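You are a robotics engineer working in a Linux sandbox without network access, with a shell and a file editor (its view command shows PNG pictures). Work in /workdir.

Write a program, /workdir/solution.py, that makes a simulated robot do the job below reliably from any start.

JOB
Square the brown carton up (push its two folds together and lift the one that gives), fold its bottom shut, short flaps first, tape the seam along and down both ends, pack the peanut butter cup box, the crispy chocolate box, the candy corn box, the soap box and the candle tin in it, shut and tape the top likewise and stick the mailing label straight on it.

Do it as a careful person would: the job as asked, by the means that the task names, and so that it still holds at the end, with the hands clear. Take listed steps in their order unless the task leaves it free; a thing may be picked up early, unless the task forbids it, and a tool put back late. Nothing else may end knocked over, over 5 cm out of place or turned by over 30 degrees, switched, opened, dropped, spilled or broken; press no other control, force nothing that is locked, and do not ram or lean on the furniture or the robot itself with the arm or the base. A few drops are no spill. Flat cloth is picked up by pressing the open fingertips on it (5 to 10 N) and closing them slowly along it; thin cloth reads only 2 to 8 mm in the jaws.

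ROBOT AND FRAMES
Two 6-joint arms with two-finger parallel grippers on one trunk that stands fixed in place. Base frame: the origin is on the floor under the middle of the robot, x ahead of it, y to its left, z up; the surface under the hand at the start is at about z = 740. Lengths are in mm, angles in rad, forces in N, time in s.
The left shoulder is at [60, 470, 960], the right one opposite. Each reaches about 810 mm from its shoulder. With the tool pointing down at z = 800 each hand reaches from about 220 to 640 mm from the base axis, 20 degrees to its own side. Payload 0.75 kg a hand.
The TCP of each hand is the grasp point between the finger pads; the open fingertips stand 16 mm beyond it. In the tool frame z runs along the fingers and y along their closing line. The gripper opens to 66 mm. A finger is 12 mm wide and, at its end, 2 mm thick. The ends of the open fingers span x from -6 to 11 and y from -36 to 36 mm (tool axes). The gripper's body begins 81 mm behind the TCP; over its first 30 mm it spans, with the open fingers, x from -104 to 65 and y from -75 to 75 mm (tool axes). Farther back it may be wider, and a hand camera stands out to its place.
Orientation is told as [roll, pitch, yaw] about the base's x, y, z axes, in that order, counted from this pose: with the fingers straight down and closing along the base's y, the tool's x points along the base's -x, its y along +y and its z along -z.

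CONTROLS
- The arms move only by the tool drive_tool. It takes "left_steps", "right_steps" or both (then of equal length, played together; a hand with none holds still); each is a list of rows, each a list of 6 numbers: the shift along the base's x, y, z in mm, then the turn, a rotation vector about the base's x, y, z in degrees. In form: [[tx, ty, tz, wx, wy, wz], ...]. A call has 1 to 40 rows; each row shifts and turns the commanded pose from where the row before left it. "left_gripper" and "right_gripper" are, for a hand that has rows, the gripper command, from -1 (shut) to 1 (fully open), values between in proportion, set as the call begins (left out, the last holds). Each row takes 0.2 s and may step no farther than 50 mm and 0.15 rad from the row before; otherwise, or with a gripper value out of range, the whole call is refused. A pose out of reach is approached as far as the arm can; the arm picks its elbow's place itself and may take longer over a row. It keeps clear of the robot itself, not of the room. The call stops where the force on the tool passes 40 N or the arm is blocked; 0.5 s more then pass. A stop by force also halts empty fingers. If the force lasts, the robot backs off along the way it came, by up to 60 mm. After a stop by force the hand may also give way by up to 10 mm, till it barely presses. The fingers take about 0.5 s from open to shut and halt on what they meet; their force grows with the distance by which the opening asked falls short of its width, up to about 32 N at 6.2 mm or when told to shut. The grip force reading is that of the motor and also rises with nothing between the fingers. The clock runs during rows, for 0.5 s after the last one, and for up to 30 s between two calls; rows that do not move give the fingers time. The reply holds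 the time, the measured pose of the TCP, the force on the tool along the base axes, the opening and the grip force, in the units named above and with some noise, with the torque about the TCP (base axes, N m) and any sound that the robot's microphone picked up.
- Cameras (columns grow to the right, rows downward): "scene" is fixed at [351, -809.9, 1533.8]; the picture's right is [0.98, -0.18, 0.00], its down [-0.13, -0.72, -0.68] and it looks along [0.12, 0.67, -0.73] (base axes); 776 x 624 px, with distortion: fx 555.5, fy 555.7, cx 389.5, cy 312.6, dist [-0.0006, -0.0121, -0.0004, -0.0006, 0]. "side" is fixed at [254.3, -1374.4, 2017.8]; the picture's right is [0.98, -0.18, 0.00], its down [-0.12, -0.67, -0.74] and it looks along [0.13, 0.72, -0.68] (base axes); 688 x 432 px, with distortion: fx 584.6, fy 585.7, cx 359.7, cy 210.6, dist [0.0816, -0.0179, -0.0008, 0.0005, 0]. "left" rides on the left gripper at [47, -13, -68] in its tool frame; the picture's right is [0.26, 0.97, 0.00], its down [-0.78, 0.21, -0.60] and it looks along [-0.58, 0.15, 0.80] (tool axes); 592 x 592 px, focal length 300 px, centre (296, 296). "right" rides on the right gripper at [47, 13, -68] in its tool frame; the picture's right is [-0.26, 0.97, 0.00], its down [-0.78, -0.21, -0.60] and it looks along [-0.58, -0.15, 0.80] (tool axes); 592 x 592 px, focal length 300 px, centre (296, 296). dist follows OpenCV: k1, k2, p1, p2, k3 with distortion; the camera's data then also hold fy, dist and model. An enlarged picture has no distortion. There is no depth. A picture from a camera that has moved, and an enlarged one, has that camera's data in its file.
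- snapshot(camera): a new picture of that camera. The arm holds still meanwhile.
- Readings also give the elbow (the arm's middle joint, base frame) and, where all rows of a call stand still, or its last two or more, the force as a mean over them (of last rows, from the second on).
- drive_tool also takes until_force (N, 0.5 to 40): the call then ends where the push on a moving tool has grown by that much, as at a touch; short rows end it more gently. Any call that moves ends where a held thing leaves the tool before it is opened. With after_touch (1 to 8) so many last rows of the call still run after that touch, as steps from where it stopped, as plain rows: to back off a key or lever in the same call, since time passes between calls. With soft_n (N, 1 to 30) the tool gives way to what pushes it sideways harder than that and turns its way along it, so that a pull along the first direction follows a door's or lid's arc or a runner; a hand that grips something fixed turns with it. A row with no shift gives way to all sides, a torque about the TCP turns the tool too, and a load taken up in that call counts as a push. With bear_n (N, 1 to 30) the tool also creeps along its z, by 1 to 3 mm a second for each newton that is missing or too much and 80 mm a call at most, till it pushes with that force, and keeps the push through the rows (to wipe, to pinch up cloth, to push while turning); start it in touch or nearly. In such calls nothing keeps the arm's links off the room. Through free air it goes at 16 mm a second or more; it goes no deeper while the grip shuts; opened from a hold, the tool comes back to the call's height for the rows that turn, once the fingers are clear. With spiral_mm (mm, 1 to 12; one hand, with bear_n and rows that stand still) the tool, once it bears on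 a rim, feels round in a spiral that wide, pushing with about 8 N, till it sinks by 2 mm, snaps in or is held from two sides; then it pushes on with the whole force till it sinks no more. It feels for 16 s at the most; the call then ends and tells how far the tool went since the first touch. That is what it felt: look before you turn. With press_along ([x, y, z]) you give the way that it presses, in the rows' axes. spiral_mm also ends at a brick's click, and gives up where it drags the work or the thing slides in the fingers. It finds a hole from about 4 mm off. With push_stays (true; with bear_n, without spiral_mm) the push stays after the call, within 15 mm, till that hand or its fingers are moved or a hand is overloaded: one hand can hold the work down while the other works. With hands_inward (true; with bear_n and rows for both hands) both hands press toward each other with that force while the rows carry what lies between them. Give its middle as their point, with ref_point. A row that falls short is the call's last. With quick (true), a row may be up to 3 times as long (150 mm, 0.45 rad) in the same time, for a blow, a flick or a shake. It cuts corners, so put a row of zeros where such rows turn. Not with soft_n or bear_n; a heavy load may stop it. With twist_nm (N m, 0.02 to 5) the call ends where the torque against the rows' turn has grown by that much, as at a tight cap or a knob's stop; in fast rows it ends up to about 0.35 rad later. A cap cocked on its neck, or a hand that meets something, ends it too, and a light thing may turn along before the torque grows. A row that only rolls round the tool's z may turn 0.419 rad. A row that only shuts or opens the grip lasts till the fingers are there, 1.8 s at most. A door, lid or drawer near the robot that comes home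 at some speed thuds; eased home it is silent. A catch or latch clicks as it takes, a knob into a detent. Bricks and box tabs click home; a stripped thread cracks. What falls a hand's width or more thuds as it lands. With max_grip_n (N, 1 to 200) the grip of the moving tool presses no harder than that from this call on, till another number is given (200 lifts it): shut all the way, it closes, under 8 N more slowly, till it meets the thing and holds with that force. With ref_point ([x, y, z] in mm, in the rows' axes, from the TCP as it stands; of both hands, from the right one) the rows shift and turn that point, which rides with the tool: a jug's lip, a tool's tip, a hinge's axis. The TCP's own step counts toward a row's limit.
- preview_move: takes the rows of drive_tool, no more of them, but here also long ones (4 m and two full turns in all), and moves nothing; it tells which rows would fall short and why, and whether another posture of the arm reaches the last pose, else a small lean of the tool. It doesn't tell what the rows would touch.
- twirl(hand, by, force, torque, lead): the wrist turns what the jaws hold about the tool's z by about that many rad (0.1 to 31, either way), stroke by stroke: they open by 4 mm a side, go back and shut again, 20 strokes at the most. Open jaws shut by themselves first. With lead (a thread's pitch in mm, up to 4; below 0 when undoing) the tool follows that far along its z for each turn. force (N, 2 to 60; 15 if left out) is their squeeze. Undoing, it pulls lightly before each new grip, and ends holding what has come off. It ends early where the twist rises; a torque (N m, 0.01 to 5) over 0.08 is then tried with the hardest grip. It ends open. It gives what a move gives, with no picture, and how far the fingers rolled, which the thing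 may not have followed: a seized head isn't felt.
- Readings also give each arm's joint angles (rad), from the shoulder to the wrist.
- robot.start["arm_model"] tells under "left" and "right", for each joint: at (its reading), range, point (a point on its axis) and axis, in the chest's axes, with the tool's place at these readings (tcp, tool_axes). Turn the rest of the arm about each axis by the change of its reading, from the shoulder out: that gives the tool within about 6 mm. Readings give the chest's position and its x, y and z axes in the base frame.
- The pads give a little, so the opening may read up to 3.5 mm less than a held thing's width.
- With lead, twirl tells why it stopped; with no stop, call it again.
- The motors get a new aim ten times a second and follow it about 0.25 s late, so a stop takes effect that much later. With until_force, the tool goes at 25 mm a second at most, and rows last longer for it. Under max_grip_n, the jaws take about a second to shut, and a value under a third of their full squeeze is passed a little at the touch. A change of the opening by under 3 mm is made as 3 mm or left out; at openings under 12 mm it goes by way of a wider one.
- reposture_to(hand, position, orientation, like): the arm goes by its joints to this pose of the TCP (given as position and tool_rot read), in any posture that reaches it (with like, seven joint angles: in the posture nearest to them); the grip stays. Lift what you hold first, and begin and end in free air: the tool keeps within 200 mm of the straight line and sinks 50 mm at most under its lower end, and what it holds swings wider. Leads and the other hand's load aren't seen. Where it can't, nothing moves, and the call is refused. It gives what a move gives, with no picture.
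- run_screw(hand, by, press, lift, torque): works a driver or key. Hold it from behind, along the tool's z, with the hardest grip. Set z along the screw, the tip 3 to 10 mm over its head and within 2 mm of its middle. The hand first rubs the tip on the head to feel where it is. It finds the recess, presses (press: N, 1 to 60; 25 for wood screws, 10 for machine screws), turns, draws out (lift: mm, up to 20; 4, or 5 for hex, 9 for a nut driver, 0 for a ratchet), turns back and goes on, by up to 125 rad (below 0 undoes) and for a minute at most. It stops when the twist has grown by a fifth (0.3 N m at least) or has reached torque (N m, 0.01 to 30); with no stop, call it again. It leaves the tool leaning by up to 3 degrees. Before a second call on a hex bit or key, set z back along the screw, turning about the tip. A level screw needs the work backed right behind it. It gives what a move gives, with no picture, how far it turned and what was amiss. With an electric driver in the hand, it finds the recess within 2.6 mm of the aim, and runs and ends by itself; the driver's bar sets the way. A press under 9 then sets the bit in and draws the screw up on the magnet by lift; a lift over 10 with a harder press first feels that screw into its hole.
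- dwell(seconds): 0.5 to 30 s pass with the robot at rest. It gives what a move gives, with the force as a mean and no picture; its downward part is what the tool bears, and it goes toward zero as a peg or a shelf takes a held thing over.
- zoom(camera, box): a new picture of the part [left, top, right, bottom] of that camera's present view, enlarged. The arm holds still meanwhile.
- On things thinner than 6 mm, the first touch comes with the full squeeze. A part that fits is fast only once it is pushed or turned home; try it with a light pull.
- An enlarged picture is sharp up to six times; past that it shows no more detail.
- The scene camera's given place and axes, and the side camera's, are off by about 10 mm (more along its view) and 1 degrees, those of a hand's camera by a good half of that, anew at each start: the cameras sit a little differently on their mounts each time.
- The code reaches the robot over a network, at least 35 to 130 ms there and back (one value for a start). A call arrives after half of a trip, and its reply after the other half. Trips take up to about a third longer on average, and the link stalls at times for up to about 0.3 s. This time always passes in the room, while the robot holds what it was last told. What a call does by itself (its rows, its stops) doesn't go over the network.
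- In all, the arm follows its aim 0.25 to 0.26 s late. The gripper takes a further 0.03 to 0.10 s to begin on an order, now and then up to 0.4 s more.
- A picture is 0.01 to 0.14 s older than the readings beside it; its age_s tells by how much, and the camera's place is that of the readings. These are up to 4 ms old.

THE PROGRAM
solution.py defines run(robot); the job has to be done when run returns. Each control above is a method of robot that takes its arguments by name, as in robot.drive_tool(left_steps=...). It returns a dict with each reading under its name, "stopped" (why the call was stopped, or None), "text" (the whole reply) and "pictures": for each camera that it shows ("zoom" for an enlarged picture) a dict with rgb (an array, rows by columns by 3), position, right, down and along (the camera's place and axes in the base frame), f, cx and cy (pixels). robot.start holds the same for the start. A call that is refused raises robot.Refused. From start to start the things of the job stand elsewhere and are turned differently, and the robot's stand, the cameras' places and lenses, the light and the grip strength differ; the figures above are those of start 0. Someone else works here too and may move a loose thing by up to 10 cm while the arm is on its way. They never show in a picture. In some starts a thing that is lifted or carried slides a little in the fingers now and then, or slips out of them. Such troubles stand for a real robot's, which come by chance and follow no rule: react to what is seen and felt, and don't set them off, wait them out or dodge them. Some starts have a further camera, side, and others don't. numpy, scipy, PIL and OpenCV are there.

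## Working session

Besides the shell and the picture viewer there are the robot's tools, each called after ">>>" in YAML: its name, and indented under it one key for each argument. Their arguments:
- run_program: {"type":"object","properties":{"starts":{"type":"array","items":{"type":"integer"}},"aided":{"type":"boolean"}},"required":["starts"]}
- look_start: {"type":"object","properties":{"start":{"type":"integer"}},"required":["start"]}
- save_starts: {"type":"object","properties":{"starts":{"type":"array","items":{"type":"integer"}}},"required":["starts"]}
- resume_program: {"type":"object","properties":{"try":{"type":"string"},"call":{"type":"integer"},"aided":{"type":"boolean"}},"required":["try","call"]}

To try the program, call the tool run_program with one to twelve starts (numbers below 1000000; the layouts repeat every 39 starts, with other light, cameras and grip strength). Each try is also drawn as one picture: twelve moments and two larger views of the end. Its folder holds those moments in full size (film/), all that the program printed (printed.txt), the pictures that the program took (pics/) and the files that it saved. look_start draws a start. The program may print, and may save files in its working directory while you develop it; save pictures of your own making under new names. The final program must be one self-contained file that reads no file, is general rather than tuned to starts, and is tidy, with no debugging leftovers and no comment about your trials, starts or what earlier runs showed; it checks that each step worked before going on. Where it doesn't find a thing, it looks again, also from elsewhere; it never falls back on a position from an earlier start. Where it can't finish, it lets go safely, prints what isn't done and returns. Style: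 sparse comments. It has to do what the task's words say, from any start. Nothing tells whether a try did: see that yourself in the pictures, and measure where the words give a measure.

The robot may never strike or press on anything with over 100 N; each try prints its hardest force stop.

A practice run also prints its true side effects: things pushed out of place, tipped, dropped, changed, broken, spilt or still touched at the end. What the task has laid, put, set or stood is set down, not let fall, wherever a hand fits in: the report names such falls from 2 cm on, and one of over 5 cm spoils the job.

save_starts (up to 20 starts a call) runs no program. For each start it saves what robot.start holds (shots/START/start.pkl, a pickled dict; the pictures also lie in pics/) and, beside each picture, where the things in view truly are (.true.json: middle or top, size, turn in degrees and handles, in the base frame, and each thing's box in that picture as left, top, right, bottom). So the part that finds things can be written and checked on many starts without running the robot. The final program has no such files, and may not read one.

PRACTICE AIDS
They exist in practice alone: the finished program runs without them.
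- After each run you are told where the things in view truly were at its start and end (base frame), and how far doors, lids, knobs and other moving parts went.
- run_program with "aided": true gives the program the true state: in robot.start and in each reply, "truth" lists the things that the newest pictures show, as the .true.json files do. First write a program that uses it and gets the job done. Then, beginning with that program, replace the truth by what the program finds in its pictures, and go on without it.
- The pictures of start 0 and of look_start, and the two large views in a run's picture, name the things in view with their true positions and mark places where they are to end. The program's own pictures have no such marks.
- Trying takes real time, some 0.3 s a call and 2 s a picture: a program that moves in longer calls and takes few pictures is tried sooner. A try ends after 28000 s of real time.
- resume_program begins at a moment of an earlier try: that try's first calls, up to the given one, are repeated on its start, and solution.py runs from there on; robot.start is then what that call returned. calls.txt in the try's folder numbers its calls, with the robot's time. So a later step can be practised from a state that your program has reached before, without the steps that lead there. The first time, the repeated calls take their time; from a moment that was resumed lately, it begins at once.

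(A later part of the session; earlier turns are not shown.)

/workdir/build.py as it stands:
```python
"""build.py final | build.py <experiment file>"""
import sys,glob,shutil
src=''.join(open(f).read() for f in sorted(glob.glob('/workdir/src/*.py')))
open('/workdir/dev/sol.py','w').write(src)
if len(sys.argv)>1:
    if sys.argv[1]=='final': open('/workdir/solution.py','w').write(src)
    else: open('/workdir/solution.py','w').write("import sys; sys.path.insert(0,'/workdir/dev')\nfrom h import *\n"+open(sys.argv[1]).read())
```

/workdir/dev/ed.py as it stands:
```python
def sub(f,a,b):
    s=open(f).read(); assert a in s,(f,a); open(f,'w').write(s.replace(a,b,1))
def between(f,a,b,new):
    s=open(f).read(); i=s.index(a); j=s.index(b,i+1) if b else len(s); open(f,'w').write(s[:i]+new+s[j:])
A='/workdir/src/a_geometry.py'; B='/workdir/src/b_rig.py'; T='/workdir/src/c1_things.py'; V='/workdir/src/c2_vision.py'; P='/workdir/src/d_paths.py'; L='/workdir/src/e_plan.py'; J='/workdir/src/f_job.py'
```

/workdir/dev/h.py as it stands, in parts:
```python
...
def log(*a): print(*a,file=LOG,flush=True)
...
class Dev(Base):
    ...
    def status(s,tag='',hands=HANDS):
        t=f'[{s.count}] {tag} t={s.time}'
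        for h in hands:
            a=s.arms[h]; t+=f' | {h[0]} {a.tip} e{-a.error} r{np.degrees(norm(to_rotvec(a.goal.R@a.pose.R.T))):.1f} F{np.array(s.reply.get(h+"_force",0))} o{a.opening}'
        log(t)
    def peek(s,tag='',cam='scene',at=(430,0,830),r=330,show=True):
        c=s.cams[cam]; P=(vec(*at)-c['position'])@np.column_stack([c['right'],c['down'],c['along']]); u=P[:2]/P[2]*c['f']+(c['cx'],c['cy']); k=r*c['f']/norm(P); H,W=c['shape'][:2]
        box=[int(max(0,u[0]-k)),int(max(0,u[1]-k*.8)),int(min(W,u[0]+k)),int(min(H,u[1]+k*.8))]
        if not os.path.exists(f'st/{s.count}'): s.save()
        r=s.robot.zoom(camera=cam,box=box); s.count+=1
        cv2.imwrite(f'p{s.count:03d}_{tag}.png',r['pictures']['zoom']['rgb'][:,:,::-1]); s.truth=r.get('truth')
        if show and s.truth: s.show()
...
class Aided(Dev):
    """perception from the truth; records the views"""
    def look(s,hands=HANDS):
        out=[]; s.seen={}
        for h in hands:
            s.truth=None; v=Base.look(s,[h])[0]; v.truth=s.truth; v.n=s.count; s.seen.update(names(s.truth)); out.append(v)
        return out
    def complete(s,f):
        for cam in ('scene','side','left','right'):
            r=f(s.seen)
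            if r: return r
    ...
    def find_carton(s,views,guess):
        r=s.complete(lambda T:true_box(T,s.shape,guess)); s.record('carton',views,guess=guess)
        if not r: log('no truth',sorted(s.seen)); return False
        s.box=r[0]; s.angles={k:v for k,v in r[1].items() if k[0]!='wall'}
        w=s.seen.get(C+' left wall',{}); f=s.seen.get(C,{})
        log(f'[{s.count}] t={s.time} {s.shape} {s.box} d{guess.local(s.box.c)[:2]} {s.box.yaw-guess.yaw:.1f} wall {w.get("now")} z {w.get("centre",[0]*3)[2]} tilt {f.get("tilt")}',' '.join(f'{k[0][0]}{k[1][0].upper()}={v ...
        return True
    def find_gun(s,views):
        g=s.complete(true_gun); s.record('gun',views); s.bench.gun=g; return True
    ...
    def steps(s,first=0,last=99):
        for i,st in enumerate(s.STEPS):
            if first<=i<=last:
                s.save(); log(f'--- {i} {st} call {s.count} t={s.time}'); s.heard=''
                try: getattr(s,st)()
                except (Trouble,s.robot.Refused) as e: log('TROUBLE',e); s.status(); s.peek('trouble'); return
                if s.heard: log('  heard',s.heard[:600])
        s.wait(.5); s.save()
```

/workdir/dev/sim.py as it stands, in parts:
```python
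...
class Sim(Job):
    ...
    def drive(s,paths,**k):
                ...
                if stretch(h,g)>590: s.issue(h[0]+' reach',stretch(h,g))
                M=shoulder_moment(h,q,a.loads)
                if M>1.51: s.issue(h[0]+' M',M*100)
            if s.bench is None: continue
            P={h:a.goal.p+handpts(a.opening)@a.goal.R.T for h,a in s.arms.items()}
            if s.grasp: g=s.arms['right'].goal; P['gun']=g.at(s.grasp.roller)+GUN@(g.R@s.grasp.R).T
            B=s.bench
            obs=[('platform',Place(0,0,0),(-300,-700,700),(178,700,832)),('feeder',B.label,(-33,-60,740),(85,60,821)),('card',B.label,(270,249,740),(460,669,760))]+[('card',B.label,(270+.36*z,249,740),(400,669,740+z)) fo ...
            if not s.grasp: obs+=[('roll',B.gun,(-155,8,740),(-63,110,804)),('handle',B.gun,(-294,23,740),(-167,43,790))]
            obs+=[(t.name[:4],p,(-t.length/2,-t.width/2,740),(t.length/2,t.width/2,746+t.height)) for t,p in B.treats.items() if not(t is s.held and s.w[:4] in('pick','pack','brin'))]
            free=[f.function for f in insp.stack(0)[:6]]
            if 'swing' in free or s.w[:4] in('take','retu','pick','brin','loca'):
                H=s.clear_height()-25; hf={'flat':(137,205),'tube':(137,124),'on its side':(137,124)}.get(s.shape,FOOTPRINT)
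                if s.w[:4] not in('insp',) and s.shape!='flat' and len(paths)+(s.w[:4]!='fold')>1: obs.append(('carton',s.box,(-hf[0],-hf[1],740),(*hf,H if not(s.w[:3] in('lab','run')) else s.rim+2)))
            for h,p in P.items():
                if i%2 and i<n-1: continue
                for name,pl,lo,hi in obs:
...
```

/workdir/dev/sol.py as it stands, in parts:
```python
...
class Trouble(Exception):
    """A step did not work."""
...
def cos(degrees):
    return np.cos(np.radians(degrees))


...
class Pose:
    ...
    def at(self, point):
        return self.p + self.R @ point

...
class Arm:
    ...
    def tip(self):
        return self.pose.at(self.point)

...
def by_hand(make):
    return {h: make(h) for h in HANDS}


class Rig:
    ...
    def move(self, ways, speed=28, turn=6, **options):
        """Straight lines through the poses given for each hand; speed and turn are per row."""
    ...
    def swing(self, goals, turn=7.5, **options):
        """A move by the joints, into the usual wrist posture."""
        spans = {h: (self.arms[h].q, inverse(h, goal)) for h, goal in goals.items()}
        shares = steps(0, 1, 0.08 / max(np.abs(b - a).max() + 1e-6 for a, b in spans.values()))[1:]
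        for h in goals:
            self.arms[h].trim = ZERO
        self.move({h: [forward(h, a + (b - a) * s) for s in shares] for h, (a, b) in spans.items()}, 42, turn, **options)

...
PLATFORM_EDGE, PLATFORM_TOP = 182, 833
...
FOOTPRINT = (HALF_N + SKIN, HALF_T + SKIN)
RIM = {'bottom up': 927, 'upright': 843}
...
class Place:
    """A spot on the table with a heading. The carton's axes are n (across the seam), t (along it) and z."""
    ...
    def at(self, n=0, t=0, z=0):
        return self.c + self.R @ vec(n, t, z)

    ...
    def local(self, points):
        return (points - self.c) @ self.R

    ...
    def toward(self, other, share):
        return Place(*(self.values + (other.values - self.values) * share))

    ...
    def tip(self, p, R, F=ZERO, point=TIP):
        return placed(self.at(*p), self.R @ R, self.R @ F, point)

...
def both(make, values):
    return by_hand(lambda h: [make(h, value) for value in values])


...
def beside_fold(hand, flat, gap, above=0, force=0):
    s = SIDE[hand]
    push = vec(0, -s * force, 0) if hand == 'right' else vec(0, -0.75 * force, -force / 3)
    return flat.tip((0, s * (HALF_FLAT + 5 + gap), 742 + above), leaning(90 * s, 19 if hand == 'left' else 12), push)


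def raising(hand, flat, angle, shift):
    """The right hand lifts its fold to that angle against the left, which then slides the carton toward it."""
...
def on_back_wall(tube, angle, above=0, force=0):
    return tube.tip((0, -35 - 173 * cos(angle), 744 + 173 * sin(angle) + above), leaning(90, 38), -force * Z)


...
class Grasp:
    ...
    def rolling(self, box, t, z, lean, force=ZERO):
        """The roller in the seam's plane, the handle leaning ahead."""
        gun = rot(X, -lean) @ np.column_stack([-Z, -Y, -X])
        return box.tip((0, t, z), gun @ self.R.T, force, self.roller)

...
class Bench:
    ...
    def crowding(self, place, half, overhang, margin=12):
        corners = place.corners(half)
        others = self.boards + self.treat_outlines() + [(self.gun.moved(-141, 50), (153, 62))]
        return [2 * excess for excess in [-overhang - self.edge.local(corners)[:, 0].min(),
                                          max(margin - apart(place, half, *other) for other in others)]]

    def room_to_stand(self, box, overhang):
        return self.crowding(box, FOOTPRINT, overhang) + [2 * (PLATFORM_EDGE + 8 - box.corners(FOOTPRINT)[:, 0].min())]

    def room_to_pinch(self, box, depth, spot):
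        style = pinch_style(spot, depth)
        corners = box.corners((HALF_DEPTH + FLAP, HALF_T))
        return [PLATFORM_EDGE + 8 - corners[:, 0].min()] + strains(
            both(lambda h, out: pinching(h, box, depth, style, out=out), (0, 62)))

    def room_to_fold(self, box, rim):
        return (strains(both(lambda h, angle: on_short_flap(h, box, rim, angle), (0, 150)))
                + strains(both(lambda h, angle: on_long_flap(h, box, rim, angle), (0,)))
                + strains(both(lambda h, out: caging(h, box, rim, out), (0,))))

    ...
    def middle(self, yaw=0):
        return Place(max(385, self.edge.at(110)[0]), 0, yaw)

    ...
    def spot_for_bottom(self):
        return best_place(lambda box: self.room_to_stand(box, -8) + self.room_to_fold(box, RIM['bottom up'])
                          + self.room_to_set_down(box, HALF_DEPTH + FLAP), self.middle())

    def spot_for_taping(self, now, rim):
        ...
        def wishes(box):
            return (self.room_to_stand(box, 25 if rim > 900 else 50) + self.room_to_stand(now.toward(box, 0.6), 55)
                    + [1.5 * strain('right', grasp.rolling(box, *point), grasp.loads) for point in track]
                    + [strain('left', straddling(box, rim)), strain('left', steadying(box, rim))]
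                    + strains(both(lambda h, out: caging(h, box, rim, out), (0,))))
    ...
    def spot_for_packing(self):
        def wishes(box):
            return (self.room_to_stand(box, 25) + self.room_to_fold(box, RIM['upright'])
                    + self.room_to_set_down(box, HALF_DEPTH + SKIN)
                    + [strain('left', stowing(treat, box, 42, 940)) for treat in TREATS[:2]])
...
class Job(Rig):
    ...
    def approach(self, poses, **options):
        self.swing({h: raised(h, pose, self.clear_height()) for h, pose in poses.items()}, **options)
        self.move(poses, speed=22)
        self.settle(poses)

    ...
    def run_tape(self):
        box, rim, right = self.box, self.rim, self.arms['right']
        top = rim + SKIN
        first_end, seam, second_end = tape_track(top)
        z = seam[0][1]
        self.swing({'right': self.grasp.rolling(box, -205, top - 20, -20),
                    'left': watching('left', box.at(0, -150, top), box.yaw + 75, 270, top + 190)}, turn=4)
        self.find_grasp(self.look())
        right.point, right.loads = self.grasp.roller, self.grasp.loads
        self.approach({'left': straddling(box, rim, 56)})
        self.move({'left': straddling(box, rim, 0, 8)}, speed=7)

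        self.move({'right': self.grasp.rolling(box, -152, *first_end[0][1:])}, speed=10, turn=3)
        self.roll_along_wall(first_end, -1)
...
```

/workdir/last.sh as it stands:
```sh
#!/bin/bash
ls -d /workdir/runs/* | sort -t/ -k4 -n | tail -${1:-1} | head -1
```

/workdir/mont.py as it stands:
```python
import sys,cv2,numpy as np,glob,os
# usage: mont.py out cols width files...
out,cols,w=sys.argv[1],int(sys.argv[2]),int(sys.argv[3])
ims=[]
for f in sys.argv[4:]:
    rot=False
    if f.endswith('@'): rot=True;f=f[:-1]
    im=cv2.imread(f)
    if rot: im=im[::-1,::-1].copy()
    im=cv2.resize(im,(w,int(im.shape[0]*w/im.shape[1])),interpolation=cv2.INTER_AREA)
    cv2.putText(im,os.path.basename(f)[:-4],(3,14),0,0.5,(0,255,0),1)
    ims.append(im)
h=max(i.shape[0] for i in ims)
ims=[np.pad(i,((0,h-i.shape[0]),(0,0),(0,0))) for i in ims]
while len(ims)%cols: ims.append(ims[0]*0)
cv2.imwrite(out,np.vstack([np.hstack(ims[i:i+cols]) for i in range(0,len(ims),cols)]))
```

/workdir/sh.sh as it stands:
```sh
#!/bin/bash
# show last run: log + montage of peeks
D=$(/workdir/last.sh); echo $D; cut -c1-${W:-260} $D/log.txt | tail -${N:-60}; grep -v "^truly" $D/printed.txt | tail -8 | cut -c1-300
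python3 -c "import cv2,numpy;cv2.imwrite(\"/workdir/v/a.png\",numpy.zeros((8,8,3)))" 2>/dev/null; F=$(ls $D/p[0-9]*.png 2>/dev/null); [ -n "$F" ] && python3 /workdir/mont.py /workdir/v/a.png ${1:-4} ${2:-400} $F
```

```bash
cd /workdir && python3 - <<'E'
import sys; sys.path.insert(0,'dev')
from ed import *
sub(P,"tube.tip((0, -35 - 173 * cos(angle),","tube.tip((0, 25 - 173 * cos(angle),")
between(L,"    def room_to_stand","    def room_to_pinch",'''    def room_to_stand(self, box, overhang):
        corners = box.corners(FOOTPRINT)
        return self.crowding(box, FOOTPRINT, overhang) + [2 * (PLATFORM_EDGE + 8 - corners[:, 0].min()),
                                                          (35 - overhang - self.edge.local(corners)[:, 0].min()) / 5]

''')
sub(L,"self.room_to_stand(box, -8) + self.room_to_fold","self.room_to_stand(box, 30) + self.room_to_fold")
sub(L,"self.room_to_stand(box, 25 if rim > 900 else 50) + self.room_to_stand(now.toward(box, 0.6), 55)","self.room_to_stand(box, 65) + self.room_to_stand(now.toward(box, 0.6), 80)")
sub(L,"return (self.room_to_stand(box, 25) + self.room_to_fold(box, RIM['upright'])","return (self.room_to_stand(box, 45) + self.room_to_fold(box, RIM['upright'])")
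sub(L,"return Place(max(385, self.edge.at(110)[0]), 0, yaw)","return Place(385, 0, yaw)")
sub(J,"self.swing({'right': self.grasp.rolling(box, -205, top - 20, -20),","self.swing({'right': self.grasp.rolling(box, -205, max(top - 20, 885), -20),")
sub('dev/sim.py',"('roll',B.gun,(-155,8,740),(-63,110,804))","('roll',B.gun,(-159,36,740),(-59,80,804)),('roll',B.gun,(-131,8,740),(-87,108,804)),('roll',B.gun,(-147,20,740),(-71,96,804))")
E
python3 build.py && python3 dev/sim.py -v 2>&1 | sed 's/calls=.* turned [-0-9.]* //' | cut -c1-230
```

```text
0 t=861 slide(489.1, -12.4) 0.0 up(414.9, -2.8) -6.0 twist(438.7, -34.0) 47.0 twist(414.9, -2.8) -6.0 tip_o(489.1, 60.2) -0.0 up(404.1, 59.2) -5.9 twist(429.5, -76.7) 39.4
1 t=846 slide(426.1, 41.4) 1.8 up(385.0, 0.0) 0.0 twist(385.0, 0.0) 54.0 twist(385.0, 0.0) 0.0 tip_o(425.0, 18.3) 0.0 up(370.3, 18.3) 2.1 twist(369.6, -29.2) 47.5
2 t=858 slide(420.8, -67.2) -1.0 up(385.0, 0.0) 0.0 twist(385.0, 0.0) 54.0 twist(385.0, 0.0) 0.0 tip_o(425.0, 18.1) 0.0 up(370.3, 18.1) 2.2 twist(361.1, -23.0) 48.6
3 t=885 slide(413.1, 25.0) -2.3 up(385.0, 0.0) 0.0 twist(390.0, 0.7) 53.1 twist(385.0, 0.0) 0.0 tip_o(425.0, 18.3) 0.0 up(370.3, 18.3) 2.1 twist(387.5, -41.7) 45.2
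4 t=857 slide(392.8, 45.8) 0.7 slide(425.7, 46.8) -2.0 up(385.0, 0.0) 0.0 twist(385.0, 0.0) 54.0 twist(385.0, 0.0) 0.0 tip_o(425.0, 18.3) 0.0 up(370.3, 18.3) 2.1 twist(361.1, -23.0) 48.6
5 t=837 slide(425.7, 83.8) -0.1 up(385.0, 0.0) 0.0 twist(385.0, 0.0) 54.0 twist(385.0, 0.0) 0.0 tip_o(425.0, 18.3) 0.0 up(370.3, 18.3) 2.1 twist(349.4, -11.0) 50.9
6 t=879 slide(490.8, -6.0) 0.8 up(456.7, 14.2) -3.4 twist(471.0, -64.5) 42.6 twist(456.7, 14.2) -3.4 tip_o(491.0, 66.9) 0.9 up(430.4, 89.8) -8.0 twist(452.8, -84.5) 38.9
7 t=852 slide(424.4, -24.0) 4.5 up(385.0, 0.0) 0.0 twist(385.0, 0.0) 54.0 twist(385.0, 0.0) 0.0 tip_o(425.0, 18.3) 0.0 up(370.3, 18.3) 2.1 twist(361.1, -23.0) 48.6
8 t=854 slide(424.4, 54.5) 1.3 up(385.0, 0.0) 0.0 twist(385.0, 0.0) 54.0 twist(385.0, 0.0) 0.0 tip_o(425.0, 18.3) 0.0 up(370.3, 18.3) 2.1 twist(373.2, -31.6) 47.0
9 t=879 slide(424.3, 9.9) 0.5 up(385.0, 0.0) 0.0 twist(385.0, 0.0) 54.0 twist(385.0, 0.0) 0.0 tip_o(425.0, 18.3) 0.0 up(370.3, 18.3) 2.1 twist(361.1, -23.0) 48.6
10 t=863 slide(423.2, -22.6) -1.1 up(385.0, 0.0) 0.0 twist(385.0, 0.0) 54.0 twist(385.0, 0.0) 0.0 tip_o(425.0, 18.3) 0.0 up(370.3, 18.3) 2.1 twist(380.4, -36.5) 46.1
11 t=828 up(385.0, 0.0) 0.0 twist(397.1, -1.9) 52.3 twist(385.0, 0.0) 0.0 tip_o(425.0, 18.2) 0.0 up(370.2, 18.2) 2.1 twist(392.2, -45.4) 44.5
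12 t=841 slide(489.3, 48.6) 0.0 up(397.0, -2.6) -2.7 twist(403.0, -10.0) 51.7 twist(397.0, -2.6) -2.7 tip_o(425.0, 40.3) 0.0 up(387.7, 40.3) -3.6 twist(388.0, -36.4) 46.2
13 t=890 slide(420.8, -17.0) 3.6 up(385.0, 0.0) 0.0 twist(385.0, 0.0) 54.0 twist(385.0, 0.0) 0.0 tip_o(425.0, 18.3) 0.0 up(370.3, 18.3) 2.1 twist(361.1, -23.0) 48.6
14 t=843 slide(489.5, -12.3) 0.2 up(400.9, -1.3) -3.5 twist(423.4, -22.8) 49.0 twist(400.9, -1.3) -3.5 tip_o(425.0, 40.2) 0.0 up(386.9, 40.2) -4.0 twist(416.7, -66.0) 41.1
15 t=860 slide(424.0, 54.8) 2.8 up(385.0, 0.0) 0.0 twist(385.0, 0.0) 54.0 twist(385.0, 0.0) 0.0 tip_o(425.0, 18.3) 0.0 up(370.3, 18.3) 2.1 twist(361.1, -23.0) 48.6
16 t=849 slide(422.0, -2.0) -0.8 up(385.0, 0.0) 0.0 twist(386.8, -0.6) 53.7 twist(385.0, 0.0) 0.0 tip_o(425.0, 18.3) 0.0 up(370.3, 18.3) 2.1 twist(384.2, -39.2) 45.6
17 t=875 slide(425.0, 0.8) 0.8 up(385.0, 0.0) 0.0 twist(385.0, 0.0) 54.0 twist(385.0, 0.0) 0.0 tip_o(425.0, 18.3) 0.0 up(370.3, 18.3) 2.1 twist(361.1, -23.0) 48.6
18 t=896 slide(409.7, 10.3) 1.4 up(385.0, 0.0) 0.0 twist(385.0, 0.0) 54.0 twist(385.0, 0.0) 0.0 tip_o(425.0, 18.3) 0.0 up(370.3, 18.3) 2.1 twist(361.1, -23.0) 48.6
19 t=872 slide(425.6, 39.9) 0.7 up(385.0, 0.0) 0.0 twist(385.0, 0.0) 54.0 twist(385.0, 0.0) 0.0 tip_o(425.0, 18.3) 0.0 up(370.3, 18.3) 2.1 twist(361.1, -23.0) 48.6
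20 t=853 slide(500.9, -34.1) 9.1 up(397.9, -1.0) -3.0 twist(419.8, -20.6) 49.5 twist(397.9, -1.0) -3.0 tip_o(425.0, 36.3) 0.0 up(382.3, 36.3) -4.4 twist(412.9, -61.7) 41.8
21 t=860 slide(425.0, 63.3) 0.0 up(385.0, 0.0) 0.0 twist(388.5, -1.0) 53.5 twist(385.0, 0.0) 0.0 tip_o(425.0, 17.9) 0.0 up(370.1, 17.9) 2.2 twist(383.6, -39.0) 45.6
22 t=850 slide(424.9, 42.2) 0.5 up(385.0, 0.0) 0.0 twist(385.0, 0.0) 54.0 twist(385.0, 0.0) 0.0 tip_o(425.0, 18.3) 0.0 up(370.3, 18.3) 2.1 twist(361.1, -23.0) 48.6
23 t=855 slide(412.6, -14.9) -5.7 up(385.0, 0.0) 0.0 twist(385.0, 0.0) 54.0 twist(385.0, 0.0) 0.0 tip_o(425.0, 18.3) 0.0 up(370.3, 18.3) 2.1 twist(370.2, -29.3) 47.4
24 t=850 slide(421.1, -1.3) 0.7 up(385.0, 0.0) 0.0 twist(386.8, -0.6) 53.7 twist(385.0, 0.0) 0.0 tip_o(425.0, 18.3) 0.0 up(370.3, 18.3) 2.1 twist(384.2, -39.2) 45.6
25 t=858 slide(409.8, -26.2) -6.3 up(385.0, 0.0) 0.0 twist(391.3, 0.0) 53.1 twist(385.0, 0.0) 0.0 tip_o(425.0, 17.5) 0.0 up(369.9, 17.5) 2.4 twist(386.4, -41.5) 45.2
26 t=849 slide(426.8, 109.8) -0.1 up(385.0, 0.0) 0.0 twist(341.1, 35.9) 58.9 twist(385.0, 0.0) 0.0 tip_o(425.0, 17.7) 0.0 up(369.9, 17.7) 2.3 twist(341.5, 26.4) 58.1
27 t=873 slide(425.0, 13.6) 0.0 up(385.0, 0.0) 0.0 twist(385.0, 0.0) 54.0 twist(385.0, 0.0) 0.0 tip_o(425.0, 18.3) 0.0 up(370.3, 18.3) 2.1 twist(361.1, -23.0) 48.6
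28 t=850 slide(489.4, 155.7) 0.3 up(382.8, 31.9) 2.0 twist(335.6, 48.2) 59.9 twist(382.8, 31.9) 2.0 tip_o(425.6, 35.5) 0.2 up(381.9, 31.9) 2.0 twist(333.8, 45.7) 59.8
29 t=862 slide(425.4, -12.6) 9.5 up(385.0, 0.0) 0.0 twist(386.8, -0.6) 53.7 twist(385.0, 0.0) 0.0 tip_o(425.0, 18.3) 0.0 up(370.3, 18.3) 2.1 twist(384.2, -39.2) 45.6
30 t=855 slide(421.7, -2.4) -1.1 up(385.0, 0.0) 0.0 twist(386.8, -0.6) 53.7 twist(385.0, 0.0) 0.0 tip_o(425.0, 18.3) 0.0 up(370.3, 18.3) 2.1 twist(384.2, -39.2) 45.6
31 t=852 up(385.0, 0.0) 0.0 twist(385.0, 0.0) 54.0 twist(385.0, 0.0) 0.0 tip_o(425.0, 18.3) 0.0 up(370.3, 18.3) 2.1 twist(364.7, -25.2) 48.2
32 t=849 slide(424.3, -22.8) 1.7 up(385.0, 0.0) 0.0 twist(385.0, 0.0) 54.0 twist(385.0, 0.0) 0.0 tip_o(425.0, 18.3) 0.0 up(370.3, 18.3) 2.1 twist(363.0, -24.1) 48.4
33 t=847 slide(489.4, 0.5) -0.0 up(398.0, -2.7) -2.9 twist(406.2, -9.2) 51.1 twist(398.0, -2.7) -2.9 tip_o(425.0, 40.7) 0.0 up(387.5, 40.7) -4.1 twist(399.2, -50.9) 43.6
34 t=849 slide(423.9, 112.9) 0.9 up(385.0, 0.0) 0.0 twist(374.0, 14.5) 55.0 twist(385.0, 0.0) 0.0 tip_o(425.0, 18.3) 0.0 up(370.3, 18.3) 2.1 twist(341.8, 3.6) 53.7
35 t=851 slide(489.8, 100.6) 0.5 up(407.6, -0.1) 0.0 twist(399.5, 2.4) 52.2 twist(407.6, -0.1) 0.0 tip_o(425.0, 39.8) 0.0 up(392.1, 39.8) 0.1 twist(397.5, -2.7) 52.0
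36 t=854 slide(489.1, 153.2) 0.2 up(385.4, 30.5) 0.0 twist(335.3, 48.9) 60.0 twist(385.4, 30.5) 0.0 tip_o(425.0, 31.2) -0.1 up(381.5, 30.6) 0.1 twist(334.5, 44.6) 59.6
37 t=846 slide(425.5, 50.9) 0.2 up(385.0, 0.0) 0.0 twist(385.0, 0.0) 54.0 twist(385.0, 0.0) 0.0 tip_o(425.0, 18.3) 0.0 up(370.3, 18.3) 2.1 twist(361.1, -23.0) 48.6
38 t=880 slide(422.3, -4.0) 3.3 up(385.0, 0.0) 0.0 twist(385.0, 0.0) 54.0 twist(385.0, 0.0) 0.0 tip_o(425.0, 18.3) 0.0 up(370.3, 18.3) 2.1 twist(361.1, -23.0) 48.6
bring_nearer@1106:upr l q5 2 18:0.0162 13:-0.122
bring_nearer@1108:upr l q5 2 18:0.0469 13:-0.0912
bring_nearer@1109:upr l q5 2 18:0.0469 13:-0.0912
bring_nearer@1110:upr l q5 2 18:-0.00971 13:-0.148
inspect@835:upr l limit2 1 6:-0.0436
inspect@835:upr l reach 2 6:608 0:596
label@1167:upr l limit2 2 6:-0.00825 0:-0.0337
label@1167:upr l reach 3 6:624 0:607 14:593
locate@1074:upr l reach 3 18:605 13:605 3:593
pack@1123:upr l hits card 1 34:-0.404
pick@1089:upr l hits card 1 34:0.904
pick@1089:upr l reach 3 18:605 13:604 3:590
pick@1090:upr l hits card 1 34:0.904
pick@1090:upr l hits carton 2 20:11.4 2:-0.659
pick@1096:upr l hits card 1 34:0.904
pick@1096:upr l hits carton 2 20:11.4 2:-0.659
pick@1097:upr l hits card 1 34:0.904
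pick@1097:upr l hits carton 2 20:11.4 2:-0.659
pick@1100:upr l hits card 1 34:0.904
pick@1100:upr l hits carton 2 20:11.4 2:-0.659
return_gun@1003:bot g hits carton 5 28:2.45 36:-0.383 35:-1.62 26:-2.67 5:-2.94
return_gun@1003:bot r hits carton 1 35:3.53
return_gun@1004:bot r hits carton 1 35:0.599
return_gun@1006:bot g table 1 2:2.82
return_gun@1006:upr g table 1 2:2.82
return_gun@1010:bot r hits carton 1 35:-2.17
return_gun@1010:bot r jump 22 13:0.446 27:0.443 9:0.437 38:0.414 20:0.397 10:0.395 0:0.391
return_gun@1010:upr r jump 22 13:0.446 27:0.443 9:0.437 38:0.414 20:0.397 10:0.395 0:0.391
run_tape@1031:bot g hits feeder 10 35:17.1 6:11.7 3:6.45 28:4.6 9:4.2 34:-0.3 15:-0.493
run_tape@1031:bot r M 2 36:152 28:151
run_tape@1031:upr g hits feeder 39 3:32.1 6:29.7 9:29.3 34:28.9 8:27.2 15:26.9 35:25.7
run_tape@1043:upr r q5 2 1:-0.15 25:-0.15
run_tape@1044:bot l reach 1 6:593
run_tape@1044:upr l jump 32 28:0.457 36:0.456 26:0.427 34:0.386 5:0.361 38:0.336 37:0.336
run_tape@1048:bot g hits other hand 4 6:0.482 20:-6.47 14:-6.47 0:-6.47
run_tape@1048:upr g hits other hand 5 6:0.482 0:-1.12 20:-6.47 14:-6.47 33:-6.47
run_tape@1049:bot g hits other hand 1 6:7.88
run_tape@1049:upr g hits other hand 2 6:7.88 0:4.47
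run_tape@1050:bot g hits other hand 1 6:10.2
run_tape@1050:upr g hits other hand 2 6:10.2 0:2.18
run_tape@1051:bot r M 2 28:151 36:151
run_tape@1051:upr r M 2 28:151 36:151
run_tape@1054:bot g hits other hand 1 6:1.12
run_tape@1054:upr g hits other hand 1 6:1.12
run_tape@1055:bot g hits other hand 1 6:-1.46
run_tape@1055:upr g hits other hand 1 6:-1.46
run_tape@1057:bot l reach 2 6:597 20:592
run_tape@1058:bot l hits other hand 1 6:0.814
run_tape@1058:bot l reach 1 6:593
run_tape@1058:bot r hits other hand 1 6:1.26
run_tape@1058:upr l hits other hand 4 0:3.67 6:1.97 14:-0.389 20:-2.36
run_tape@1058:upr r hits other hand 4 6:-0.00982 20:-1.99 14:-2.03 0:-2.17
run_tape@1059:bot g hits other hand 5 0:11.6 6:10.3 14:4.34 20:1.59 33:-7.02
run_tape@1059:bot l hits other hand 2 6:3.23 0:-5.72
run_tape@1059:bot r hits other hand 1 6:9.89
run_tape@1059:upr g hits other hand 18 6:10.5 0:8.04 3:7.55 11:7.49 33:7.35 25:7.2 20:6.92
run_tape@1059:upr l hits other hand 4 6:10.3 0:4.05 14:-4.19 20:-5.56
run_tape@1059:upr r hits other hand 5 6:12 0:11 14:1.41 20:0.933 33:-7.15
slide_flat@864:fla r q5 1 22:-0.0829
slide_flat@865:fla r q5 1 22:-0.0606
slide_flat@866:fla r limit2 2 28:-0.0413 36:-0.0557
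slide_flat@866:fla r q5 1 22:-0.0836
slide_flat@867:fla r limit2 2 28:-0.0543 36:-0.0686
square_up@875:fla r hits roll 3 23:-1.39 3:-1.83 25:-1.89
square_up@876:fla l hits pean 1 20:-1.92
take_gun@984:bot r hits carton 1 35:-2.27
tip_up@893:on  l hits carton 6 33:-2.41 12:-2.41 14:-2.41 35:-2.41 28:-2.41 20:-2.44
tip_up@893:on  r hits carton 1 36:-2.52
tip_up@893:tub l hits carton 5 29:0.359 7:-1.5 20:-1.69 13:-2.43 32:-2.81
tip_up@893:tub r hits carton 5 2:-2.08 31:-2.13 25:-2.68 23:-2.94 26:-2.95
tip_up@894:on  l hits platform 1 6:4.29
tip_up@894:on  r hits platform 1 6:4.29
tip_up@894:tub l hits platform 2 6:4.29 0:4.29
tip_up@894:tub r hits platform 2 6:4.29 0:4.29
tip_up@895:on  l hits platform 1 6:4.29
tip_up@895:on  r hits platform 1 6:4.29
tip_up@895:tub l hits platform 2 6:4.29 0:4.29
tip_up@895:tub r hits platform 2 6:4.29 0:4.29
```

```bash
cd /workdir && python3 - <<'E'
import sys; sys.path.insert(0,'dev')
from ed import *
sub(L,"(35 - overhang - self.edge.local(corners)[:, 0].min()) / 5]","(-8 - self.edge.local(corners)[:, 0].min()) / 10]")
sub('dev/h.py',"                if s.heard: log(","                if s.after: s.peek(st,show=False)\n                if s.heard: log(")
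sub('dev/h.py','''    """perception from the truth; records the views"""''','''    """perception from the truth; records the views"""\n    after=True''')
E
cat > exp/full.py <<'E'
def run(robot):
    b=Aided(robot,'067_start16',24); b.steps(1,5)
E
python3 build.py exp/full.py
```

```text
(no output)
```

>>> resume_program:
  try: "067_start16"
  call: 24
  aided: true

```text
start 16: the program crashed; ended at 157 s after 49 calls; force stops 0; side effects: none; picture: runs/072_start16/film.png
truly, at the start (base frame, mm): brown carton middle [439.0, 75.0, 742.0], turned -90.0 degrees; peanut butter cup box middle [611.0, 437.0, 760.0], turned -6.0 degrees; brown carton inside top [394.0, 75.0, 828.0], turned -90.0 degrees; crispy chocolate box middle [601.0, 345.0, 759.0], turned -4.0 degrees; candy corn box middle [477.0, 452.0, 761.0], turned -9.0 degrees; soap box middle [472.0, 359.0, 761.0], turned -6.0 degrees; candle tin middle [384.0, 408.0, 764.0], turned -96.0 degrees; mailing label middle [464.0, -469.0, 821.0], turned -90.0 degrees; brown carton back bottom flap middle [345.0, -95.0, 752.0], turned to 0.0 degrees (shut 90.0, open 0.0); brown carton front bottom flap middle [345.0, 75.0, 742.0], turned to 0.0 degrees (shut 90.0, open 0.0); brown carton left bottom flap middle [349.0, 110.0, 749.0], turned to 0.0 degrees (shut 90.0, open 0.0); brown carton back wall middle [439.0, -95.0, 752.0], turned to 178.0 degrees (shut 90.0, open 0.0); brown carton right bottom flap middle [349.0, -130.0, 745.0], turned to -0.0 degrees (shut 90.0, open 0.0); brown carton left wall middle [439.0, 110.0, 749.0], turned to 2.0 degrees (shut 90.0, open 0.0); brown carton right wall middle [439.0, -130.0, 745.0], turned to 2.0 degrees (shut 90.0, open 0.0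); brown carton back top flap middle [533.0, -95.0, 752.0], turned to 0.0 degrees (shut 90.0, open 0.0)
truly, at the end (base frame, mm): brown carton middle [423.0, 131.0, 742.0], turned -90.0 degrees; peanut butter cup box middle [611.0, 437.0, 760.0], turned -6.0 degrees; brown carton inside top [378.0, 131.0, 828.0], turned -90.0 degrees; crispy chocolate box middle [601.0, 345.0, 759.0], turned -4.0 degrees; candy corn box middle [477.0, 452.0, 761.0], turned -9.0 degrees; soap box middle [472.0, 359.0, 761.0], turned -6.0 degrees; candle tin middle [384.0, 408.0, 764.0], turned -96.0 degrees; mailing label middle [464.0, -469.0, 821.0], turned -90.0 degrees; brown carton back bottom flap middle [328.0, -36.0, 774.0], turned to 0.1 degrees (shut 90.0, open 0.0); brown carton back wall middle [422.0, -37.0, 774.0], turned to 170.4 degrees (shut 90.0, open 0.0); brown carton left bottom flap middle [333.0, 168.0, 760.0], turned to 0.0 degrees (shut 90.0, open 0.0); brown carton right bottom flap middle [331.0, -73.0, 756.0], turned to -0.2 degrees (shut 90.0, open 0.0); brown carton left wall middle [423.0, 167.0, 760.0], turned to 9.6 degrees (shut 90.0, open 0.0); brown carton right wall middle [421.0, -74.0, 756.0], turned to 9.6 degrees (shut 90.0, open 0.0); brown carton back top flap middle [515.0, -38.0, 774.0], turned to 0.1 degrees (shut 90.0, open 0.0); brown carton front bottom flap middle [329.0, 131.0, 742.0], turned to 0.6 degrees (shut 90.0, open 0.0)
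truly, parts that move: brown carton back bottom flap turns from 90 (shut) to 0 (open) degrees: 0 at the start, 0 to 0.1 on the way, 0.1 at the end; brown carton front bottom flap turns from 90 (shut) to 0 (open) degrees: 0 at the start, 0 to 0.6 on the way, 0.6 at the end; brown carton left bottom flap turns from 90 (shut) to 0 (open) degrees: 0 at the start, 0 to 0 on the way, 0 at the end; brown carton back wall turns from 90 (shut) to 0 (open) degrees: 178 at the start, 138.4 to 178 on the way, 170.4 at the end; brown carton right bottom flap turns from 90 (shut) to 0 (open) degrees: -0 at the start, -0.2 to 0.1 on the way, -0.2 at the end; brown carton left wall turns from 90 (shut) to 0 (open) degrees: 2 at the start, 2 to 41.6 on the way, 9.6 at the end; brown carton right wall turns from 90 (shut) to 0 (open) degrees: 2 at the start, 2 to 41.6 on the way, 9.6 at the end; brown carton back top flap turns from 90 (shut) to 0 (open) degrees: 0 at the start, 0 to 0.1 on the way, 0.1 at the end
Traceback (most recent call last):
  File "solution.py", line 4, in run
    b=Aided(robot,'067_start16',24); b.steps(1,5)
                                     ~~~~~~~^^^^^
  File "/workdir/dev/h.py", line 115, in steps
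    try: getattr(s,st)()
         ~~~~~~~~~~~~~^^
  File "/workdir/dev/sol.py", line 1192, in step_bottom_long
    self.fold_long_flaps()
    ~~~~~~~~~~~~~~~~~~~~^^
  File "/workdir/dev/sol.py", line 950, in fold_long_flaps
    first = by_hand(lambda h: min(self.angles['long', h], 60))
  File "/workdir/dev/sol.py", line 231, in by_hand
    return {h: make(h) for h in HANDS}
               ~~~~^^^
  File "/workdir/dev/sol.py", line 950, in <lambda>
    first = by_hand(lambda h: min(self.angles['long', h], 60))
                                  ~~~~~~~~~~~^^^^^^^^^^^
KeyError: ('long', 'left')
```

```bash
cd /workdir && W=230 ./sh.sh 3 520 | sed 's/np.float64//g'
```

```text
/workdir/runs/072_start16
--- 1 step_square call 24 t=29.5
[35] t=46.0 flat (425.0, -3.0) turned 0.0 d[ 1.9 -1.7] 0.3 wall 2.0 z 749.0 tilt 0 
[49] t=88.5 tube (422.0, 46.5) turned -0.5 d[-3.  46.5] -0.5 wall 9.6 z 760.0 tilt 0 
--- 2 step_stand call 50 t=88.5
[62] t=119.5 bottom up (422.0, 46.5) turned -0.5 d[37.  46.5] -0.5 wall 9.6 z 760.0 tilt 0 sL=0 sR=-0 lR=0
--- 3 step_bottom_short call 63 t=119.5
[72] t=156.0 bottom up (422.0, 46.5) turned -0.5 d[0. 0.] 0.0 wall 9.6 z 760.0 tilt 0 sL=0 sR=-0 lR=0
--- 4 step_bottom_long call 73 t=156.0
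    first = by_hand(lambda h: min(self.angles['long', h], 60))
  File "/workdir/dev/sol.py", line 231, in by_hand
    return {h: make(h) for h in HANDS}
               ~~~~^^^
  File "/workdir/dev/sol.py", line 950, in <lambda>
    first = by_hand(lambda h: min(self.angles['long', h], 60))
                                  ~~~~~~~~~~~^^^^^^^^^^^
KeyError: ('long', 'left')
```

```bash
cd /workdir && python3 - <<'E'
import sys; sys.path.insert(0,'dev')
from ed import *
sub('dev/h.py',"for k,v in s.angles.items()))\n        return True","for k,v in s.angles.items()))\n        if s.shape!='flat' and abs(w.get('now',90)-90)>15: raise Trouble('not square')\n        return True")
E
cat > exp/e3.py <<'E'
def run(robot):
    b=Aided(robot,'072_start16',35); self=b
    flat=self.box; shift=82
    self.approach(by_hand(lambda h: beside_fold(h, flat, 9, 16)))
    self.move(both(lambda h, way: beside_fold(h, flat, *way), [(6, 1), (0, 0, 2), (0, 0, 15)]), speed=5); b.status('pushed')
    A=[2,14,26,35,44,53,62,84]
    for a0,a1 in zip(A,A[1:]):
        self.move(both(lambda h, angle: raising(h, flat, angle, shift), steps(a0, a1, 3))); b.status(str(a1)); b.peek(str(a1),cam='side' if 0 else 'scene')
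E
python3 build.py exp/e3.py
```

```text
(no output)
```

>>> resume_program:
  try: "072_start16"
  call: 35
  aided: true

```text
start 16: the program ran to its end; ended at 70 s after 20 calls; force stops 0; side effects: parcel right is still touched; parcel left is still touched; parcel right bottom is still touched; parcel right top is still touched; picture: runs/073_start16/film.png
truly, at the start (base frame, mm): brown carton middle [439.0, 75.0, 742.0], turned -90.0 degrees; peanut butter cup box middle [611.0, 437.0, 760.0], turned -6.0 degrees; brown carton inside top [394.0, 75.0, 828.0], turned -90.0 degrees; crispy chocolate box middle [601.0, 345.0, 759.0], turned -4.0 degrees; candy corn box middle [477.0, 452.0, 761.0], turned -9.0 degrees; soap box middle [472.0, 359.0, 761.0], turned -6.0 degrees; candle tin middle [384.0, 408.0, 764.0], turned -96.0 degrees; mailing label middle [464.0, -469.0, 821.0], turned -90.0 degrees; brown carton back bottom flap middle [345.0, -95.0, 752.0], turned to 0.0 degrees (shut 90.0, open 0.0); brown carton front bottom flap middle [345.0, 75.0, 742.0], turned to 0.0 degrees (shut 90.0, open 0.0); brown carton left bottom flap middle [349.0, 110.0, 749.0], turned to 0.0 degrees (shut 90.0, open 0.0); brown carton back wall middle [439.0, -95.0, 752.0], turned to 178.0 degrees (shut 90.0, open 0.0); brown carton right bottom flap middle [349.0, -130.0, 745.0], turned to -0.0 degrees (shut 90.0, open 0.0); brown carton left wall middle [439.0, 110.0, 749.0], turned to 2.0 degrees (shut 90.0, open 0.0); brown carton right wall middle [439.0, -130.0, 745.0], turned to 2.0 degrees (shut 90.0, open 0.0); brown carton back top flap middle [533.0, -95.0, 752.0], turned to 0.0 degrees (shut 90.0, open 0.0)
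truly, at the end (base frame, mm): brown carton middle [423.0, 6.0, 799.0], turned -90.0 degrees; peanut butter cup box middle [611.0, 437.0, 760.0], turned -6.0 degrees; brown carton inside top [377.0, 42.0, 877.0], turned -90.0 degrees; crispy chocolate box middle [601.0, 345.0, 759.0], turned -4.0 degrees; candy corn box middle [477.0, 452.0, 761.0], turned -9.0 degrees; soap box middle [472.0, 359.0, 761.0], turned -6.0 degrees; candle tin middle [384.0, 408.0, 764.0], turned -96.0 degrees; mailing label middle [464.0, -469.0, 821.0], turned -90.0 degrees; brown carton right wall middle [422.0, -137.0, 930.0], turned to 42.0 degrees (shut 90.0, open 0.0); brown carton left wall middle [422.0, 84.0, 829.0], turned to 42.0 degrees (shut 90.0, open 0.0); brown carton right bottom flap middle [333.0, -137.0, 928.0], turned to 0.1 degrees (shut 90.0, open 0.0); brown carton back wall middle [421.0, -58.0, 960.0], turned to 138.0 degrees (shut 90.0, open 0.0); brown carton right top flap middle [512.0, -136.0, 932.0], turned to -0.0 degrees (shut 90.0, open 0.0); brown carton left bottom flap middle [332.0, 83.0, 827.0], turned to 0.0 degrees (shut 90.0, open 0.0); brown carton left top flap middle [512.0, 85.0, 831.0], turned to 0.0 degrees (shut 90.0, open 0.0); brown carton back bottom flap middle [327.0, -59.0, 958.0], turned to 0.0 degrees (shut 90.0, open 0.0)
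truly, parts that move: brown carton back bottom flap turns from 90 (shut) to 0 (open) degrees: 0 at the start, 0 to 0 on the way, 0 at the end; brown carton front bottom flap turns from 90 (shut) to 0 (open) degrees: 0 at the start, 0 to 0.1 on the way, 0.1 at the end; brown carton left bottom flap turns from 90 (shut) to 0 (open) degrees: 0 at the start, 0 to 0 on the way, 0 at the end; brown carton back wall turns from 90 (shut) to 0 (open) degrees: 178 at the start, 118.2 to 178 on the way, 138 at the end; brown carton right bottom flap turns from 90 (shut) to 0 (open) degrees: -0 at the start, -0 to 0.1 on the way, 0.1 at the end; brown carton left wall turns from 90 (shut) to 0 (open) degrees: 2 at the start, 2 to 61.8 on the way, 42 at the end; brown carton right wall turns from 90 (shut) to 0 (open) degrees: 2 at the start, 2 to 61.8 on the way, 42 at the end; brown carton back top flap turns from 90 (shut) to 0 (open) degrees: 0 at the start, 0 to 0 on the way, 0 at the end
```

```bash
cd /workdir && W=230 ./sh.sh 4 400 | sed 's/np.float64//g'
```

```text
/workdir/runs/073_start16
[41] pushed t=56.7 | l [425.8 208.4 740.5] e[ 0.8  1.4 -1.5] r0.6 F[-4.6 19.6  8.7] o66.0 | r [ 427.9 -212.1  742.3] e[2.9 0.9 0.3] r0.5 F[ -4.8 -22.    5.3] o66.0
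[42] 14 t=58.5 | l [426.5 207.7 740.9] e[ 1.5  0.7 -1.1] r0.7 F[-5.2 15.6  9.5] o66.0 | r [ 422.7 -206.5  782.3] e[-2.3 -0.4 -0.4] r0.7 F[ 5.1 -6.  -2.3] o66.0
      C [426.0, 81.0, 743.0] y-91.0 t1, back wall=165, left B=0, left T=0, left wall=15, right B=0, right T=-0, right wall=15
[44] 26 t=60.5 | l [426.9 207.5 741. ] e[ 1.9  0.5 -3. ] r0.5 F[ 2.2  7.6 -5. ] o66.0 | r [ 424.9 -201.5  815.3] e[-0.1 -6.4 -0.6] r0.4 F[ 3.6 -6.1 -0.9] o66.0
      C [427.0, 81.0, 754.0] y-91.0 t6, back wall=165, left B=0, left T=0, left wall=15, right B=0, right T=-0, right wall=15
[46] 35 t=62.2 | l [428.8 202.  743.5] e[ 3.8  7.  -2.5] r0.5 F[-3.8 11.5 -1.5] o66.0 | r [ 427.1 -201.1  838.5] e[ 2.1 -6.7 -0.4] r0.5 F[ 4.2 -5.9 -0.8] o66.0
      C [429.0, 76.0, 762.0] y-91.0 t9, back wall=165, left B=0, left T=0, left wall=15, right B=0, right T=-0, right wall=15
[48] 44 t=63.9 | l [426.5 185.  742.6] e[ 1.5  5.4 -3.4] r0.8 F[-2.5  7.3  0.2] o66.0 | r [ 427.4 -200.7  859. ] e[ 2.4 -7.2 -0.7] r0.5 F[ 3.1 -3.6 -0.3] o66.0
      C [424.0, 51.0, 749.0] y-90.0 t2, back wall=140, front B=0, left B=0, left T=0, left wall=40, right B=0, right T=-0, right wall=40
[50] 53 t=65.7 | l [423.3 161.6 743.9] e[-1.7 -2.7 -2.1] r0.6 F[0.5 2.5 0.9] o66.0 | r [ 419.4 -183.1  877.3] e[-5.6  6.5 -0.4] r0.7 F[-0.1 -2.1 -2.5] o66.0
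      C [423.0, 34.0, 746.0] y-91.0 t0, back wall=124, front B=0, left B=0, left T=0, left wall=56, right B=0, right T=-0, right wall=56
[52] 62 t=67.3 | l [424.9 146.2 744.6] e[-0.1 -2.7 -1.4] r0.4 F[1.3 1.8 0.4] o66.0 | r [ 420.4 -177.4  892.8] e[-4.6  5.6  0.3] r0.6 F[ 0.3 -2.4 -2.5] o66.0
      C [426.0, 19.0, 751.0] y-90.0 t2, back B=0, back wall=118, left B=0, left T=0, left wall=62, right B=0, right T=-0, right wall=62
[54] 84 t=70.0 | l [422.9 122.2 745.7] e[-2.1 -2.8 -0.3] r0.7 F[1.2 1.4 0.5] o66.0 | r [ 417.5 -136.8  913.3] e[-7.5  8.1  0.5] r1.4 F[-3.8 -3.8  0.6] o66.0
      C [423.0, 6.0, 799.0] y-90.0 t25, back B=0, back wall=138, left B=0, left T=0, left wall=42, right B=0, right T=-0, right wall=42
```

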